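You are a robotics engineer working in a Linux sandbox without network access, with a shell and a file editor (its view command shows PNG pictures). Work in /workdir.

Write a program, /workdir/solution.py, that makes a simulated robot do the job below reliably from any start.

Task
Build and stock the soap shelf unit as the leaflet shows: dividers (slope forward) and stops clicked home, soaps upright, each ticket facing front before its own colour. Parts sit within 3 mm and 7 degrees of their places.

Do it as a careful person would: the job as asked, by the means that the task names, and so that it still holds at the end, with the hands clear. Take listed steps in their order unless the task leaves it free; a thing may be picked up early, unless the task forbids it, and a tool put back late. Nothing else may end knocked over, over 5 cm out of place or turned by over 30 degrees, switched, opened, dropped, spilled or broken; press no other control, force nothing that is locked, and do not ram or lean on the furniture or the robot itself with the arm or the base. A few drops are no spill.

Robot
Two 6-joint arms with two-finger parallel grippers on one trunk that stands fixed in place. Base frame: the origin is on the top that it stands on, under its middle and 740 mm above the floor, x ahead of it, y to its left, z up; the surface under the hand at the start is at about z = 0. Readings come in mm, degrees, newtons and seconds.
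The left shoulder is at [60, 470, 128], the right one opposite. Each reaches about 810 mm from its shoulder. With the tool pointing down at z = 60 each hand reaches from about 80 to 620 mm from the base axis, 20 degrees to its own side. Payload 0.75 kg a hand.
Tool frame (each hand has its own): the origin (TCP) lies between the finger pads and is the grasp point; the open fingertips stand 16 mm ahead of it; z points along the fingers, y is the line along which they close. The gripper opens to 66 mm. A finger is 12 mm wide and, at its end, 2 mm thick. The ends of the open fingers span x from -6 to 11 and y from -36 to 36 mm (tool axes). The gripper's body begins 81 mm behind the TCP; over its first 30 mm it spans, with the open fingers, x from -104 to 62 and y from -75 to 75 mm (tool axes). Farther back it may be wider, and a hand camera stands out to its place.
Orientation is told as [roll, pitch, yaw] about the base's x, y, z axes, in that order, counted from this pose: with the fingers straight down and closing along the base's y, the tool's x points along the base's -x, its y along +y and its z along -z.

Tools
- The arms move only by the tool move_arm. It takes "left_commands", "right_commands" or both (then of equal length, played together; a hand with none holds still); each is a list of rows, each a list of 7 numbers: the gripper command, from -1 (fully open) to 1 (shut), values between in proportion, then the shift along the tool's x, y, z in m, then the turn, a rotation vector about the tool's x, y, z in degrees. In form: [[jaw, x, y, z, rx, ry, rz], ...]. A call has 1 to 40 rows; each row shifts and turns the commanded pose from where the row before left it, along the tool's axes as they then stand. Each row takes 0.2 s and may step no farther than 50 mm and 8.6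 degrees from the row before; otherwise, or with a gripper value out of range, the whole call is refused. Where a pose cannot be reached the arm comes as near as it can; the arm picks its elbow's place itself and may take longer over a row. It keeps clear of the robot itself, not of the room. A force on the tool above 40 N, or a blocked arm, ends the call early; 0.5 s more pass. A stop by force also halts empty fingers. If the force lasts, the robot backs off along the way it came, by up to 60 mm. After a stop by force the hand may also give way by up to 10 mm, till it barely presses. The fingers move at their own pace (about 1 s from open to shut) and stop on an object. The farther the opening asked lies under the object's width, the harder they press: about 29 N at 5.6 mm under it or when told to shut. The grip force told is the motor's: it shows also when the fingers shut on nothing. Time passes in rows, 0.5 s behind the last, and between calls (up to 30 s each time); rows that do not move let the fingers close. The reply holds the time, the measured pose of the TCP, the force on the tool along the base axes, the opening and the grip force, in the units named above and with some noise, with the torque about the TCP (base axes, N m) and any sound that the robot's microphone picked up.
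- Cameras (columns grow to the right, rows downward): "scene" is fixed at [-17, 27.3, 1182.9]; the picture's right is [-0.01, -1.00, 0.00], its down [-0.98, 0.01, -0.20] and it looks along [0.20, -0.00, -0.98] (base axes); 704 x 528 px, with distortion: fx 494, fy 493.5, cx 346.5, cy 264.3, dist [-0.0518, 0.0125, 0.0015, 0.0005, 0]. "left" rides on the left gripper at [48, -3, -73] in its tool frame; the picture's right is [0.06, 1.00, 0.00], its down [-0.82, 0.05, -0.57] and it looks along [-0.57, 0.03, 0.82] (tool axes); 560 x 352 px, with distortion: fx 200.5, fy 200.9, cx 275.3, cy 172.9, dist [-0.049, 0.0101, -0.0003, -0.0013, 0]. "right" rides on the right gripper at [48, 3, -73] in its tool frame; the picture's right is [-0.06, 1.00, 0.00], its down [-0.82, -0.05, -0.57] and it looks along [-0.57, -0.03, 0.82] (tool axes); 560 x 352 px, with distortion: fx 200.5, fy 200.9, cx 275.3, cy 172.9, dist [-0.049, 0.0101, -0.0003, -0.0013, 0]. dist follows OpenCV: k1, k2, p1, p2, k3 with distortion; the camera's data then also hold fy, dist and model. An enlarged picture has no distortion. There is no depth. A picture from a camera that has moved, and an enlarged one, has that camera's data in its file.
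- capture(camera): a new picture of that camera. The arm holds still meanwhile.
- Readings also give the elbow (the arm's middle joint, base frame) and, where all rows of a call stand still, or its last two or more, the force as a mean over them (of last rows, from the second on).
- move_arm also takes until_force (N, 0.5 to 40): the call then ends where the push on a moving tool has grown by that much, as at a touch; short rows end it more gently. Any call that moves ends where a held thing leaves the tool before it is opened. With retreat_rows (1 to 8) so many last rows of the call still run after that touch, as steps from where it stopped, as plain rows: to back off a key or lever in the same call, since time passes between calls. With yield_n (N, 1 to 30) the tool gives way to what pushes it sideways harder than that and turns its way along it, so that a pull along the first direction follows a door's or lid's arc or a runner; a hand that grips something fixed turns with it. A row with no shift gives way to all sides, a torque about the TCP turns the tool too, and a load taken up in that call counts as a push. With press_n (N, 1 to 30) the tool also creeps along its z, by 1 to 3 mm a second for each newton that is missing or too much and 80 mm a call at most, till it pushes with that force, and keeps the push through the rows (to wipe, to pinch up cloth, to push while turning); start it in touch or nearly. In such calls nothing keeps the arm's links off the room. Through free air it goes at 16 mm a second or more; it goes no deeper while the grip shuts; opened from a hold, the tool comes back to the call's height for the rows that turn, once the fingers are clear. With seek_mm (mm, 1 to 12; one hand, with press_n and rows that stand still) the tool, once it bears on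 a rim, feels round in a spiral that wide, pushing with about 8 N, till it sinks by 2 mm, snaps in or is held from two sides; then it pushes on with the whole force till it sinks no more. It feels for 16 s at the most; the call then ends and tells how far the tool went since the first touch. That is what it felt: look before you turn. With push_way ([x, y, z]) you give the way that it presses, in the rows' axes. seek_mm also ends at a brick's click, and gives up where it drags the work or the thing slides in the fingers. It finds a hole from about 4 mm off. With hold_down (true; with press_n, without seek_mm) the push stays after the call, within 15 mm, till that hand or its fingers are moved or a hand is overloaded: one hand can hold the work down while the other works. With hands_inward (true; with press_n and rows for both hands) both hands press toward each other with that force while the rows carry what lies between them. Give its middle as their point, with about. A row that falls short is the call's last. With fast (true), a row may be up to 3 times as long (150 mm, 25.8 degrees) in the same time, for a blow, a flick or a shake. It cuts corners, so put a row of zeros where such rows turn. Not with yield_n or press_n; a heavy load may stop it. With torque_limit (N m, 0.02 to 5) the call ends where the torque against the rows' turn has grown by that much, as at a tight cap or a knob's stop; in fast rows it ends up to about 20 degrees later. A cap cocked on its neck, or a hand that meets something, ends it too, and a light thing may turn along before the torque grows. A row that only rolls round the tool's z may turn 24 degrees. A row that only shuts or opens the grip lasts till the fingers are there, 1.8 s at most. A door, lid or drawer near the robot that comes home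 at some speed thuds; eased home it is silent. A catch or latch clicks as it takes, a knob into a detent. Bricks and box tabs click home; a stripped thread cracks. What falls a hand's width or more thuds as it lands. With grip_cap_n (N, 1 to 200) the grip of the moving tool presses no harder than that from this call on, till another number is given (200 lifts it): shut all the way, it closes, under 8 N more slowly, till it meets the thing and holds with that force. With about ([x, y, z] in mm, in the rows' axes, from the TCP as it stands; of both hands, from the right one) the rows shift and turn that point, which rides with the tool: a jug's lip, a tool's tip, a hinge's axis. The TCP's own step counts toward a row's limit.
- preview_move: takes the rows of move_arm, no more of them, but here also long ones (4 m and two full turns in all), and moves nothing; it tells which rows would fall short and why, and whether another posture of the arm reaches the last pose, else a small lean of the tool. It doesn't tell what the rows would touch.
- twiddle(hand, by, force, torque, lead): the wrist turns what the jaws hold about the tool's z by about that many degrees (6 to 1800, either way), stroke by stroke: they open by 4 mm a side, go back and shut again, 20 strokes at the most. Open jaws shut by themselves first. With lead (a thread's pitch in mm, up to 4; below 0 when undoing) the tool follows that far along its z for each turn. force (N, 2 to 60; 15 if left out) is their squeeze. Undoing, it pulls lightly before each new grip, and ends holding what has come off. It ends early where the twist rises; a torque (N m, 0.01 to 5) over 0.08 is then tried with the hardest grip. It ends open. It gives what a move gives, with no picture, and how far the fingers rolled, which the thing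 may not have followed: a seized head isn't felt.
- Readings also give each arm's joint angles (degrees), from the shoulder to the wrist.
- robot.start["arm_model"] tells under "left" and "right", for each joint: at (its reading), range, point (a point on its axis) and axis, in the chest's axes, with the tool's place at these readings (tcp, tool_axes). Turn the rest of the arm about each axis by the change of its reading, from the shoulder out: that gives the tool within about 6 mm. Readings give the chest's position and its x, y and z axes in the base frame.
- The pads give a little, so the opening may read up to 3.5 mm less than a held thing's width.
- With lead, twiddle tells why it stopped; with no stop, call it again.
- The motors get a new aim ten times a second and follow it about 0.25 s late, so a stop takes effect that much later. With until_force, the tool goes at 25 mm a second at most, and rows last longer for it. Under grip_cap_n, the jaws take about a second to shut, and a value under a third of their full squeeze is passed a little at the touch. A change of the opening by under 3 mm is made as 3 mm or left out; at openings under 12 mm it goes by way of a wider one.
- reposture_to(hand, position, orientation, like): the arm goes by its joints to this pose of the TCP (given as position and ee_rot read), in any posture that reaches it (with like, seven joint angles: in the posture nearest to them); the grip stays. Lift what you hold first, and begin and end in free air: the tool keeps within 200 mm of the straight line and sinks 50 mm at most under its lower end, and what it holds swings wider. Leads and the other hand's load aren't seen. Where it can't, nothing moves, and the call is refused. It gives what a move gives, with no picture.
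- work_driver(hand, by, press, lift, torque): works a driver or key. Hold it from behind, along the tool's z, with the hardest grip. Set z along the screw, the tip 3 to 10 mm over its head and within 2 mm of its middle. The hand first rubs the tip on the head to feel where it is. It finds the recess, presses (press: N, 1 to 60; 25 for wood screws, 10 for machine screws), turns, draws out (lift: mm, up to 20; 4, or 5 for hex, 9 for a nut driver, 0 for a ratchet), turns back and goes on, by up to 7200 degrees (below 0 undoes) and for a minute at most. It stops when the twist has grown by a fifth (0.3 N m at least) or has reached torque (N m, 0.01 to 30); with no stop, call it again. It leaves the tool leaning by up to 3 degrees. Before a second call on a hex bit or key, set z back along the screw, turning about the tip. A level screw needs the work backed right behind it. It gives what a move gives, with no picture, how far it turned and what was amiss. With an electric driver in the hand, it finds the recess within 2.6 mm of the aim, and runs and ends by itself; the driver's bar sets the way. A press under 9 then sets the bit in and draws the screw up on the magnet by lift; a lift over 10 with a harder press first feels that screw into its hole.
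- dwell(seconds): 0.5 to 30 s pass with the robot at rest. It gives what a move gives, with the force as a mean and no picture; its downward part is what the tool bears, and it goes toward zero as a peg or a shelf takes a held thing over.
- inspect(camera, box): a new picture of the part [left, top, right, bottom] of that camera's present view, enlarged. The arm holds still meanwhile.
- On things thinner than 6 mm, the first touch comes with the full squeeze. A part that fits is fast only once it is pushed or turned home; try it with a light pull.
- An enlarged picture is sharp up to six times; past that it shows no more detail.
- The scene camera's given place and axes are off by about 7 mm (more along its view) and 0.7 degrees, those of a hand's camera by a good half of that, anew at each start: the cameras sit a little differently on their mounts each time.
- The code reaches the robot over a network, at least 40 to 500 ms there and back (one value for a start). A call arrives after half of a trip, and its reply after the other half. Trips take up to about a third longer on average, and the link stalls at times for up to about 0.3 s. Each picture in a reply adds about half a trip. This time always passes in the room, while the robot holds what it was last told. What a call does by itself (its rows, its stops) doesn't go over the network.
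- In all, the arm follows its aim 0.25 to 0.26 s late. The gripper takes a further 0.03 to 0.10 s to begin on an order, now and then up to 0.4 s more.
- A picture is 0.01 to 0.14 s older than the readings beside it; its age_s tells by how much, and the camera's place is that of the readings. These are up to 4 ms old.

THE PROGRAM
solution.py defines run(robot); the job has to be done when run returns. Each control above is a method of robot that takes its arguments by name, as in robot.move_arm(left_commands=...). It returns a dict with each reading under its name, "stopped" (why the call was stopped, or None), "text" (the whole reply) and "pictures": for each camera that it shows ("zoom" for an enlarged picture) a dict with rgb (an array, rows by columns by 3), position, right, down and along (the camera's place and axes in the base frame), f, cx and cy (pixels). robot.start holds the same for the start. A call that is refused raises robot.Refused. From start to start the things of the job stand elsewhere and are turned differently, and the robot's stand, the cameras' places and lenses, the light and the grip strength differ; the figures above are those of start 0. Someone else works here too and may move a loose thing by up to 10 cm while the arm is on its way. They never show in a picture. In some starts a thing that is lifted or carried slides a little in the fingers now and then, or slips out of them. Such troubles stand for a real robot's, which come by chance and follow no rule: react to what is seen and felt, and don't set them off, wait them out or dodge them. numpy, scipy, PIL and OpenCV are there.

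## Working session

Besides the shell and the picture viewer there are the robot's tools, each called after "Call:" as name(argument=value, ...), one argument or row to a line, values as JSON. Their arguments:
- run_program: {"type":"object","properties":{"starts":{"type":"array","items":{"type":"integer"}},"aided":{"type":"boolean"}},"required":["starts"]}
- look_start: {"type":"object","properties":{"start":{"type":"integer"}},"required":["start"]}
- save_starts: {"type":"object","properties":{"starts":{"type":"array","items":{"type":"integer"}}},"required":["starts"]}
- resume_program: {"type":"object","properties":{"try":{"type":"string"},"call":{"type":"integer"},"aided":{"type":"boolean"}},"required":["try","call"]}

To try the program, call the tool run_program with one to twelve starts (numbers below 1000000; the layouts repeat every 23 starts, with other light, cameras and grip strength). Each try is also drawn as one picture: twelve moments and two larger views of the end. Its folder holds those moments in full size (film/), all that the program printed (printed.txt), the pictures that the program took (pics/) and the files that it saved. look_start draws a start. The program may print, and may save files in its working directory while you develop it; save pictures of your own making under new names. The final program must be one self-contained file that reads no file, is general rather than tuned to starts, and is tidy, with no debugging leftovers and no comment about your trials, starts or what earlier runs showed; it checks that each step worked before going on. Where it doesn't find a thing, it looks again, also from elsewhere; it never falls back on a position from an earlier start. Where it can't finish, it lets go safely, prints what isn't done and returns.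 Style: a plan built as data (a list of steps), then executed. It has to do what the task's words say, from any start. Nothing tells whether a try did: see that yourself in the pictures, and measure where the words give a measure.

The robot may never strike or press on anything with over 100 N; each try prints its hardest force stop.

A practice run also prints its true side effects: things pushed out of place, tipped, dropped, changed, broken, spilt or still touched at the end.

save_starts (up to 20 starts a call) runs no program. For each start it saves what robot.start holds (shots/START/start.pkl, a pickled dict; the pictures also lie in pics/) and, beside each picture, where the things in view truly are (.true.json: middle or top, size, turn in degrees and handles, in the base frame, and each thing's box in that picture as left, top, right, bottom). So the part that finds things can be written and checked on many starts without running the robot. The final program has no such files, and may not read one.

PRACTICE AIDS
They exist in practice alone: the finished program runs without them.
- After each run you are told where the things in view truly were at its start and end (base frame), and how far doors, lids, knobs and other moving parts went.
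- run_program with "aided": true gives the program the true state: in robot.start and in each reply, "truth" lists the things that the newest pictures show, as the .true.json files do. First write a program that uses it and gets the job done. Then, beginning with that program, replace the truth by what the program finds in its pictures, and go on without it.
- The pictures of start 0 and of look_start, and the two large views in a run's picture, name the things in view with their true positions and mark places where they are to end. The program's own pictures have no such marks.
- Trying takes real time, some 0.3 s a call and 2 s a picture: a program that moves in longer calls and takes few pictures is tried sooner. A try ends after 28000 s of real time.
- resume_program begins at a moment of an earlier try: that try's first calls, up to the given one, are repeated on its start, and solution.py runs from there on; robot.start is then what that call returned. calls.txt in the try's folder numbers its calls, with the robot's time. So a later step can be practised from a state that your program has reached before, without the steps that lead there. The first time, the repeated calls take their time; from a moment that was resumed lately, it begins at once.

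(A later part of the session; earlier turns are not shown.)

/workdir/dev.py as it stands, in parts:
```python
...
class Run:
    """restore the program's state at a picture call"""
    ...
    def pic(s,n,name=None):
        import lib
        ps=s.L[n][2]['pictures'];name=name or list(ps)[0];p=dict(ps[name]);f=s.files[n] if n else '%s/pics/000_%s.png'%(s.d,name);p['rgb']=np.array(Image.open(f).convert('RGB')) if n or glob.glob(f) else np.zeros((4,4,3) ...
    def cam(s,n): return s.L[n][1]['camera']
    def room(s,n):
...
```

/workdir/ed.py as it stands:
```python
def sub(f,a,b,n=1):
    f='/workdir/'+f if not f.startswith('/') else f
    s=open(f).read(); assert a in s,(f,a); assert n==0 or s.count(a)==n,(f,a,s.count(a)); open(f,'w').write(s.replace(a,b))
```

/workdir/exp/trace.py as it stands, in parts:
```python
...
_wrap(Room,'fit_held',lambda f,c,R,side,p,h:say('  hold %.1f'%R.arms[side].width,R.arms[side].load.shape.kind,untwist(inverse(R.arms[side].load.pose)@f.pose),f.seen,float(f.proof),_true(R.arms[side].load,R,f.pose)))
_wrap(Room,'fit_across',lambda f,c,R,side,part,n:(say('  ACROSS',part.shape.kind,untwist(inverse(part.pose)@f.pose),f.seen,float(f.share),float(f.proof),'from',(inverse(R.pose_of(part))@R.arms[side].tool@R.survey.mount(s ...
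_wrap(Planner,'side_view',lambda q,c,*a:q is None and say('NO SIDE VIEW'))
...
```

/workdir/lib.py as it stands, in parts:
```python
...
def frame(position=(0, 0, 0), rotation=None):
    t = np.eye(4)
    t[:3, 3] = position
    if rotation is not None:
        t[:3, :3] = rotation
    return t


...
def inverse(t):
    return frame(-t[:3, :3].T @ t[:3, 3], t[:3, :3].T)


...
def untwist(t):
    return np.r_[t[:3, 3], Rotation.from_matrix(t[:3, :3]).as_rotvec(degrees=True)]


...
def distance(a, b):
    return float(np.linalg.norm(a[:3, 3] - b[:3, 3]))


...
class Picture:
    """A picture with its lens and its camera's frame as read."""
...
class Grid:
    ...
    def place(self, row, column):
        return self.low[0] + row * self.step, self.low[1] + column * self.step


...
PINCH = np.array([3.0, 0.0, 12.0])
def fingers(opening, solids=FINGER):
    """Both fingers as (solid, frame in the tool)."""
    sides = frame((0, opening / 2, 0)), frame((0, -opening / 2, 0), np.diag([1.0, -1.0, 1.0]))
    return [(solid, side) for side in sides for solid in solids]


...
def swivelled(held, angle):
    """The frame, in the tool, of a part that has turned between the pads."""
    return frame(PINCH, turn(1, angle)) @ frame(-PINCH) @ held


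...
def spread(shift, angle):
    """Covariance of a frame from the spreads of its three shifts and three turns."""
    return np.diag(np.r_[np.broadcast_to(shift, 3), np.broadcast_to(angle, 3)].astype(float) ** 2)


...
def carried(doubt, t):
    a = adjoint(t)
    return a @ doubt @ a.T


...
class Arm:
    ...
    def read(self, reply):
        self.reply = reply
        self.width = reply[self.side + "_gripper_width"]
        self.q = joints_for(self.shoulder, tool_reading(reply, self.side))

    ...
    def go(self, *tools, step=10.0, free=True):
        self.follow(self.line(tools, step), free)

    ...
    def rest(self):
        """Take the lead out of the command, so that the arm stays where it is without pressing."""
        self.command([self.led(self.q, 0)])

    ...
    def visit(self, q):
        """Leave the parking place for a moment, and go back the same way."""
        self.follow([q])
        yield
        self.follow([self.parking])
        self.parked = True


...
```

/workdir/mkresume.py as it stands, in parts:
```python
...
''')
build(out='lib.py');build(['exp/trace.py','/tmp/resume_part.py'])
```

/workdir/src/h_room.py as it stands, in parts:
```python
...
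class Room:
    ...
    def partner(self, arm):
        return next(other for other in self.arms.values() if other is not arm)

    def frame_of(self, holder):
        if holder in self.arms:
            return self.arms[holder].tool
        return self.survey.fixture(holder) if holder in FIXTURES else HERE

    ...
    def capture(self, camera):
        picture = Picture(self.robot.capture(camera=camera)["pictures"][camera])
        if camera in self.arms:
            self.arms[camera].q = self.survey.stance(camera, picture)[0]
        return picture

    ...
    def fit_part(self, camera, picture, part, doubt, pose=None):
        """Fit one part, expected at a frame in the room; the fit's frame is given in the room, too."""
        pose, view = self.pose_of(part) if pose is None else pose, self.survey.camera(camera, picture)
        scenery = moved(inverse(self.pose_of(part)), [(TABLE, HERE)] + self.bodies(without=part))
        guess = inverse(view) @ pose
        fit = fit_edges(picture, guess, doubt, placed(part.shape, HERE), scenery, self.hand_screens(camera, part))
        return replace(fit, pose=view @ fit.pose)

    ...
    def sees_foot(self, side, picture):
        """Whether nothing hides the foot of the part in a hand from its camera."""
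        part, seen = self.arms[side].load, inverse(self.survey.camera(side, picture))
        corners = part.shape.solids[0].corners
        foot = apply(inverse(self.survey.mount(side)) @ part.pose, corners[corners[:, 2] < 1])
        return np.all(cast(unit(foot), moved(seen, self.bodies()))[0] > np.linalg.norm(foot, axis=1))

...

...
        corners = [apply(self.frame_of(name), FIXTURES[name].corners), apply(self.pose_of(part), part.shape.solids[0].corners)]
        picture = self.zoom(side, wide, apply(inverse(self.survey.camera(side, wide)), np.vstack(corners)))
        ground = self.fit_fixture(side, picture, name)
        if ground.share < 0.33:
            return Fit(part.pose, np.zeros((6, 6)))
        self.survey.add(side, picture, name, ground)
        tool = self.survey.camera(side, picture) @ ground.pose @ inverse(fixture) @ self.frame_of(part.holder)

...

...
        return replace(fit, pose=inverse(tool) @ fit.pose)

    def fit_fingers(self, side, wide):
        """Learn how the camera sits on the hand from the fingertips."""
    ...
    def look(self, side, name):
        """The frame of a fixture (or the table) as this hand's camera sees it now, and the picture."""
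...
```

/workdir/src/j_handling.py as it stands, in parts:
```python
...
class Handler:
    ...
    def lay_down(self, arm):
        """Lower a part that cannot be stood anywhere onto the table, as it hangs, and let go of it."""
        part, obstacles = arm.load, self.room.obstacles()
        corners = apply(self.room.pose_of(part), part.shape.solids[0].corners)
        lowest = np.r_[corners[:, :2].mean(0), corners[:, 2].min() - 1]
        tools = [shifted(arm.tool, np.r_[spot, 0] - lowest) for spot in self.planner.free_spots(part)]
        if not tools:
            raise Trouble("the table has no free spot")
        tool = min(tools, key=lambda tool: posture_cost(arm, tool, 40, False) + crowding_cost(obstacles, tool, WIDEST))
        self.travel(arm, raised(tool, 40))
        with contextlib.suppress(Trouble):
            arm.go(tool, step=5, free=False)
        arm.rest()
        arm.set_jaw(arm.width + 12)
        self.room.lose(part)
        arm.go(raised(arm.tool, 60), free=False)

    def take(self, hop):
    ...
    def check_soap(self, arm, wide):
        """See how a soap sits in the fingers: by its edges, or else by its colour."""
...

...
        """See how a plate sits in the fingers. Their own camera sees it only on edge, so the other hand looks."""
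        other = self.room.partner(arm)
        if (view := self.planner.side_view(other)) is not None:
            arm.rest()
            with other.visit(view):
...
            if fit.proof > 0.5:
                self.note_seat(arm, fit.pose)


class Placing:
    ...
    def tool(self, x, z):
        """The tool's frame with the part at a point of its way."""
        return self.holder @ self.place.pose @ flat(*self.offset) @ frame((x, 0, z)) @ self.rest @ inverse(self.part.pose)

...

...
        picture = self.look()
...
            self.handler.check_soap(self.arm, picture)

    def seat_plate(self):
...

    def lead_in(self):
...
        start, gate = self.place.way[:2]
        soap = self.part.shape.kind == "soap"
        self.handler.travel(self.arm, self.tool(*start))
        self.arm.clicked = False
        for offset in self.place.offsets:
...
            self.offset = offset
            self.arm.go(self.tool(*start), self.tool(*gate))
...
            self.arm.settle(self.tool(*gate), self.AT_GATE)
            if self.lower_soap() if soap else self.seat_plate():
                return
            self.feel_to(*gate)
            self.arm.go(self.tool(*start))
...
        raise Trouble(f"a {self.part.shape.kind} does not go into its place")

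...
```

```bash
cd /workdir && grep -B9 -A1 "seat False" runs/022_*/log.txt runs/024_start{39,40,53}/log.txt | grep -E "hold|seat|REGRIP|settle|go " | cut -c1-200 | sed 's#runs/##;s#/log.txt##' | head -90
```

```text
022_start23- 222   376   go [ 0.2  0.8 -1.   0.3  0.1  0.1]
022_start23- 227   380   hold 2.8 front stop [0.1 0.2 0.  0.  0.  0.3] 52 0.45  true-believed [ 2.  -2.1  0.7] yaw -87.0 tilt 0
022_start23- 228   382   go [ 0.1  0.2  0.2 -0.1 -0.1 -0.1]
022_start23- 229   383   settle 1 [-7.9 -0.3  0.2 -0.1 -0.1 -0.1] -> [-1.   1.  -0.6 -0.3 -0.2 -0.2]
022_start23- 230   385   go [-1.6  0.9 -5.6  0.3  0.1 -0.1]
022_start23: 232   388   seat False (0, 0) 7.67
022_start23- 233   389   go [-0.1 -0.2  0.5  0.1  0.   0. ]
022_start33-  96   149   hold 2.7 divider [ 0.1  0.3 -0.1  0.2  0.   0.1] 131 0.98  true-believed [ 0.6  1.2 -0.6] yaw -90.0 tilt 0
022_start33-  97   151   go [-1.7  0.4 -2.7  0.5  0.2 -0.3]
022_start33-  99   151   hold 2.7 divider [0.  0.1 0.  0.1 0.  0. ] 131 0.98  true-believed [ 0.9  1.3 -0.9] yaw -90.0 tilt 1
022_start33- 100   153   settle 1 [-2.   0.5 -3.   0.5  0.1 -0.3] -> [ 0.   0.1 -0.1  0.3 -0.4  0.2]
022_start33- 101   154   go [-1.1  0.8 -4.   0.   0.2  0.2]
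022_start33: 103   156   seat False (0, 0) 5.40
022_start33- 104   158   go [-1.1  1.5  0.5  0.  -0.2  0.1]
022_start33- 105   159   go [-1.4  0.7  0.7  0.  -0.1  0. ]
022_start33- 107   159   hold 2.7 divider [ 0.  -0.8  1.6 -0.5  0.   0. ] 127 0.97  true-believed [ 0.3  0.7 -1.5] yaw -90.0 tilt 4
022_start33- 108   161   go [-0.5  1.4 -2.4  0.3  0.   0.2]
022_start33- 110   161   hold 2.7 divider [ 0.  -0.1  0.   0.   0.   0.1] 127 0.97  true-believed [-0.1  1.6 -2.5] yaw -90.0 tilt 3
022_start33- 111   163   settle 1 [-0.7  1.5 -2.5  0.3  0.   0.1] -> [ 0.1 -0.9  0.4 -0.3 -0.3  0.1]
022_start33- 112   164   go [-1.4 -0.1 -4.6  0.1 -0.1 -0.1]
022_start33: 114   166   seat False (0, 0) 6.65
022_start33- 115   168   go [-1.7 -0.6  0.6 -0.1  0.1  0.2]
022_start33- 301   410   go [ 0.5  0.7  0.7  0.3 -0.2 -0.1]
022_start33- 306   413   hold 2.7 front stop [0.3 0.5 0.  0.  0.  0.1] 78 0.81  true-believed [-0.4  2.1 -0. ] yaw -90.0 tilt 0
022_start33- 307   414   go [-0.7  1.   0.2 -0.2 -0.1  0.1]
022_start33- 309   416   settle 2 [-8.7  1.   0.2 -0.2 -0.1  0.1] -> [-0.3  0.3 -1.   0.3 -0.2  0.1]
022_start33- 310   418   go [-0.9  1.3 -5.2  0.4 -0.1  0. ]
022_start33: 312   419   seat False (0, 0) 7.56
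022_start33- 313   421   go [0.3 1.9 1.2 0.3 0.2 0.2]
022_start35- 372   584   hold 1.8 ticket [ 0.1 -0.1  0.4  0.3  0.   0.2] 76 1.00  true-believed [ 1.2  1.  -0.9] yaw -90.0 tilt 0
022_start35- 373   586   go [-0.8  1.2  0.2 -0.2  0.1 -0.3]
022_start35- 375   586   hold 1.8 ticket [0.  0.1 0.1 0.1 0.  0. ] 76 1.00  true-believed [ 1.5  1.5 -1.7] yaw -90.0 tilt 0
022_start35- 376   588   settle 1 [-0.7  1.3  0.9 -0.5  0.1 -0.4] -> [ 0.3 -1.2  0.  -1.  -0.2 -0.1]
022_start35- 377   590   go [-0.4 -0.5 -3.4 -0.5  0.   0.1]
022_start35: 379   592   seat False (0, 0) 5.27
022_start35- 380   593   go [ 0.  -0.7  4.5 -0.4 -0.2  0.1]
022_start36- 341   584   hold 3.2 back stop [-1.5  0.1  0.7  0.   1.2 -0.5] 138 0.66  
022_start36- 342   588   go [-2.3 -0.8 -1.6 -0.1  0.2  0. ]
022_start36- 344   590   settle 1 [-2.6 -0.6 -1.3 -0.2  0.2 -0.1] -> [ 0.4  0.1 -0.7  0.1 -0.4 -0.4]
022_start36- 345   592   go [-1.7 -1.9 -5.6 -0.5 -0.1  0.2]
022_start36: 347   594   seat False (0, 0) 7.73
022_start36- 348   596   go [-0.8 -0.9  0.5 -0.2  0.   0.3]
022_start36- 400   681   hold 2.0 ticket [ 0.2  0.4  0.   0.  -0.1  0.2] 108 1.00  true-believed [-6.  -0.9  0. ] yaw -90.0 tilt 0
022_start36- 401   684   go [-0.3  0.5 -1.5  0.2  0.2 -0.2]
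022_start36- 403   684   hold 2.0 ticket [0.  0.1 0.2 0.1 0.  0.1] 111 1.00  true-believed [-6.1 -1.1  0. ] yaw -90.0 tilt 0
022_start36- 403   684   settle 0 [-0.3  0.8 -1.   0.4  0.1 -0.2] -> [-0.3  0.8 -1.   0.4  0.1 -0.2]
022_start36- 404   688   go [-0.9  1.  -5.2  0.3  0.2  0.1]
022_start36: 406   690   seat False (0, 0) 8.25
022_start36- 407   691   go [-0.3  1.5  0.7  0.1  0.   0.1]
022_start36- 408   693   go [-0.1  0.6  1.9  0.  -0.1  0.2]
022_start36- 410   693   hold 2.0 ticket [ 0.  -0.3  0.1 -0.9  0.   0. ] 110 1.00  true-believed [-5.7 -0.5  0.6] yaw -90.0 tilt 1
022_start36- 411   696   go [-0.4  1.2 -1.1  0.2  0.  -0.1]
022_start36- 413   696   hold 2.0 ticket [ 0.   0.   0.2 -0.3  0.   0. ] 111 1.00  true-believed [-7.1 -0.5 -0.7] yaw -90.0 tilt 1
022_start36- 414   698   settle 1 [ 0.1  1.5  0.1  0.5  0.  -0.1] -> [ 0.5  0.1 -0.9  0.2  0.1 -0.1]
022_start36- 415   700   go [-0.3  0.7 -5.4  0.3  0.2  0. ]
022_start36: 417   702   seat False (0, 0) 8.02
022_start36- 418   704   go [ 0.6 -0.3  0.2  0.  -0.1  0.3]
022_start38- 400   540   hold 1.7 ticket [ 1.   0.   0.4 -0.1 -1.2  0.1] 119 0.90  true-believed [ 2.2 -1.2 -0.7] yaw -90.0 tilt 0
022_start38- 401   543   go [-1.2  1.5  0.2  0.2  0.1  0.1]
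022_start38- 403   543   hold 1.7 ticket [ 0.2  0.1  0.2 -0.1 -0.5  0. ] 127 0.91  true-believed [ 1.5 -1.2 -0.8] yaw -90.0 tilt 1
022_start38- 404   544   settle 1 [-0.5  1.3 -0.5  0.2  0.3  0. ] -> [-0.9 -1.1 -0.7 -0.4  0.4  0. ]
022_start38- 405   546   go [-1.   1.  -5.4  0.1  0.2  0. ]
022_start38: 407   547   seat False (0, 0) 7.96
022_start38- 408   549   go [-1.1  0.8  3.5 -0.1  0.2 -0.1]
022_start38- 639   861   go [-1.1  0.2  2.6  0.1  0.   0.2]
022_start38- 640   861   settle 0 [-0.9  0.1  2.2  0.1  0.   0.2] -> [-0.9  0.1  2.2  0.1  0.   0.2]
022_start38- 641   863   go [-1.4  0.2  0.6  0.2  0.  -0.2]
022_start38- 643   865   go [-0.4 -0.8 -2.4  0.   0.1 -0.2]
022_start38- 645   868   go [-1.3 -2.2 -6.4 -0.5  0.2  0. ]
022_start38: 646   868   seat False (0, 0) 7.67
022_start38- 647   871   go [-1.2 -0.1 -0.5  0.   0.   0.1]
024_start39- 364   651   hold 1.8 ticket [ 0.9 -0.1 -2.6 -0.7 -1.   0.2] 90 0.77  
024_start39- 365   655   go [ 1.1  0.3 -0.3  0.2  0.  -0.2]
024_start39- 367   655   hold 1.8 ticket [ 0.4 -0.2 -0.2 -0.5 -0.6 -0.1] 125 0.82  
024_start39- 367   655   settle 0 [ 0.8  0.6  0.1  0.7  0.7 -0.1] -> [ 0.8  0.6  0.1  0.7  0.7 -0.1]
024_start39- 368   658   go [ 0.7  0.1 -7.6  0.6  0.1  0. ]
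024_start39: 370   660   seat False (0, 0) 9.87
024_start39- 371   662   go [ 0.1  0.4  0.1  0.2  0.1 -0.1]
024_start40- 356   576   hold 2.8 back stop [-0.5  0.5 -0.6  0.3  0.3  0.8] 104 0.78  
024_start40- 357   580   go [-0.8  0.1  0.   0.   0.   0.1]
024_start40- 359   580   hold 2.8 back stop [-0.4  0.2  0.   0.   0.2  0.1] 93 0.75  
024_start40- 359   580   settle 0 [-1.   0.6  0.1  0.1 -0.3  0.1] -> [-1.   0.6  0.1  0.1 -0.3  0.1]
024_start40- 360   583   go [-1.6  0.8 -6.7  0.5  0.  -0.3]
024_start40: 362   585   seat False (0, 0) 9.34
024_start40- 363   586   go [-2.   1.4  1.4  0.3  0.1 -0.2]
024_start40- 390   626   hold 1.8 ticket [0.3 0.  0.2 0.  0.  0. ] 92 0.94  
024_start40- 391   629   go [-1.2 -0.6 -0.5 -0.1 -0.1  0.2]
024_start40- 393   629   hold 1.8 ticket [ 0.   0.   0.  -0.1  0.   0. ] 90 0.94  
024_start40- 394   631   settle 1 [-1.7 -0.7  0.2 -0.1  0.   0.1] -> [-0.9 -0.5  0.4  0.  -0.3  0.1]
024_start40- 395   633   go [-0.5  0.9 -4.5 -0.1 -0.2  0. ]
```

```bash
cd /workdir && cat > /tmp/ed26.py <<'E'
import sys; sys.path.insert(0,'/workdir')
from ed import sub
sub('src/h_room.py','''    def fit_across(self, side, part, name, fixture):
        """Fit the plate in one hand from the other, against a fixture that the first hand sees at a frame.
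        The fit's frame is given in the first hand's tool."""
        wide = self.capture(side)
''','''    def fit_across(self, side, part, name):
        """Fit the plate in one hand from the other, against a fixture that both see; its frames are given in the tool
        that holds it. It has slid only if that fits plainly better."""
        fixture, wide = self.look(part.holder, name)[0], self.capture(side)
''')
sub('src/h_room.py','''        doubt = carried(spread((4, 0.3, 4), (0.2, 3, 0.3)), inverse(part.pose) @ frame(PINCH))
        fits = [self.fit_part(side, picture, part, doubt, tool @ swivelled(part.pose, angle)) for angle in (0, -12, 12)]
        fit = max(fits, key=lambda fit: fit.proof + 0.1 * (fit is fits[0]))
        return replace(fit, pose=inverse(tool) @ fit.pose)
''','''
        def fit_within(slide, swivel, angle):
            doubt = carried(spread((slide, 0.5, slide), (0.3, swivel, 0.3)), inverse(part.pose) @ frame(PINCH))
            return self.fit_part(side, picture, part, doubt, tool @ swivelled(part.pose, angle))

        kept = fit_within(0.8, 1.5, 0)
        fit = max([kept] + [fit_within(4, 3, angle) for angle in (0, -12, 12)], key=lambda fit: fit.proof + 0.15 * (fit is kept))
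        return replace(fit, pose=inverse(tool) @ fit.pose)
''')
sub('src/j_handling.py','''    def check_plate(self, arm, name, fixture):''','''    def check_plate(self, arm, name):''')
sub('src/j_handling.py','''            with other.visit(view):
                fit = self.room.fit_across(other.side, arm.load, name, fixture)
''','''            arm.rest()
            with other.visit(view):
                fit = self.room.fit_across(other.side, arm.load, name)
            arm.read(other.reply)
''')
sub('src/j_handling.py','''    def look_in_hand(self, from_aside):
        """Look at the place, and at how the part sits in the fingers. A plate shows that only from aside."""
        picture = self.look()
        if self.part.shape.kind != "soap":
            if from_aside:
                self.handler.check_plate(self.arm, self.place.holder, self.holder)
        elif self.room.sees_foot(self.arm.side, picture):
            self.handler.check_soap(self.arm, picture)
''','''    def look_in_hand(self):
        """Look at the place, and at how a soap sits in the fingers."""
        picture = self.look()
        if self.part.shape.kind == "soap" and self.room.sees_foot(self.arm.side, picture):
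            self.handler.check_soap(self.arm, picture)
''')
sub('src/j_handling.py','''    def lead_in(self):
''','''    def lead_in(self):
        """Bring the part into its place. A plate that was held up may have shifted in the fingers, so it is looked at."""
''')
sub('src/j_handling.py','self.look_in_hand(from_aside=True)','self.look_in_hand()')
sub('src/j_handling.py','self.look_in_hand(from_aside=False)','self.look_in_hand()')
sub('src/j_handling.py','''            self.arm.go(self.tool(*start))
        raise''','''            self.arm.go(self.tool(*start))
            if not soap:
                self.handler.check_plate(self.arm, self.place.holder)
        raise''')
sub('exp/trace.py',"lambda f,c,R,side,part,n,F:(say","lambda f,c,R,side,part,n:(say")
sub('exp/trace.py',"update(fixture=F.copy(),parked","update(across=1,parked")
E
python3 /tmp/ed26.py && python3 build.py exp/trace.py && cat > /tmp/x3.py <<'E'
import sys,re; sys.path.insert(0,'/workdir')
from dev import *; from lib import *
for run in sys.argv[1:]:
    r=Run(run);print(run)
    for n,e in enumerate(r.L):
        if e[3] and 'fixture' in e[3]:
            R=r.room(n);p=Picture(r.pic(n));c=r.cam(n);o=R.partner(R.arms[c]);part=o.load;F=e[3]['fixture']
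            R.arms[c].parked=o.parked=False
            o.read(r.L[n-2][2])
            name='base' if distance(F,R.frame_of('base'))<20 else 'rack'
            R.capture=lambda s:Picture(r.pic(n-1));R.zoom=lambda *a:p;R.look=lambda *a:(F,None)
            f=R.fit_across(c,part,name)
            print(n,part.shape.kind[:6].ljust(6),'dev',untwist(inverse(part.pose)@f.pose).round(1)+0.,f.seen,round(f.proof,2))
E
python3 /tmp/x3.py 025_start46
```

```text
025_start46
49 divide dev [-0.1  0.4  0.5  0.2  0.   0. ] 72 0.44
79 divide dev [ 0.   0.2  0.6  0.4  0.1 -0.1] 136 0.65
104 divide dev [ 0.3  0.   0.2  0.2  0.1 -0.1] 139 0.74
132 divide dev [-0.1  0.9 -0.1  1.3 -0.1  0. ] 146 0.73
145 divide dev [ 0.  -0.9  1.5 -0.9 -0.1  0.1] 215 0.86
174 front  dev [-0.2 -0.3  0.7  0.1  0.1  0. ] 49 0.64
200 front  dev [-0.2 -0.6  0.5 -1.2  0.   0. ] 24 0.26
227 front  dev [ 0.   0.9  0.5 -0.3  0.   0. ] 36 0.34
253 front  dev [-0.1 -1.1  0.6 -1.5  0.   0. ] 34 0.4
281 back s dev [ 0.3 -2.   0.9 -1.  -0.3  0.1] 87 0.8
293 back s dev [ 0.7  0.7  0.8  0.5 -0.2  0. ] 101 0.83
306 back s dev [-0.8 -2.  -3.2 -2.  -0.2  0.1] 96 0.79
318 back s dev [-0.8 -2.  -3.3 -2.4 -0.2  0.1] 94 0.78
344 back s dev [-1.  -1.4  0.6 -0.8  0.5 -0.2] 87 0.72
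376 back s dev [-0.4 -0.3  1.2  0.4  0.2  0.1] 80 0.8
389 back s dev [ 1.4 -0.2  0.5 -1.2 -0.4  0.2] 103 0.83
401 back s dev [-0.9 -1.  -2.5 -0.5  0.1  0. ] 75 0.6
415 back s dev [ 0.8 -0.3 -2.9 -1.  -0.2 -0.3] 69 0.61
441 ticket dev [-0.6 -1.3  0.1 -2.2  0.3 -0.3] 75 0.96
454 ticket dev [-0.4  0.5  1.   2.1  0.1 -0.3] 69 0.8
466 ticket dev [-0.3  2.2 -0.3  5.4  0.1 -0.2] 69 0.83
478 ticket dev [-0.4  1.4 -1.1  0.3  0.1 -0.1] 69 0.82
503 ticket dev [-0.8 -1.2  1.  -1.6  0.3 -0.3] 84 0.91
528 ticket dev [-0.4 -1.2  0.2 -1.7  0.2 -0.3] 74 0.69
```

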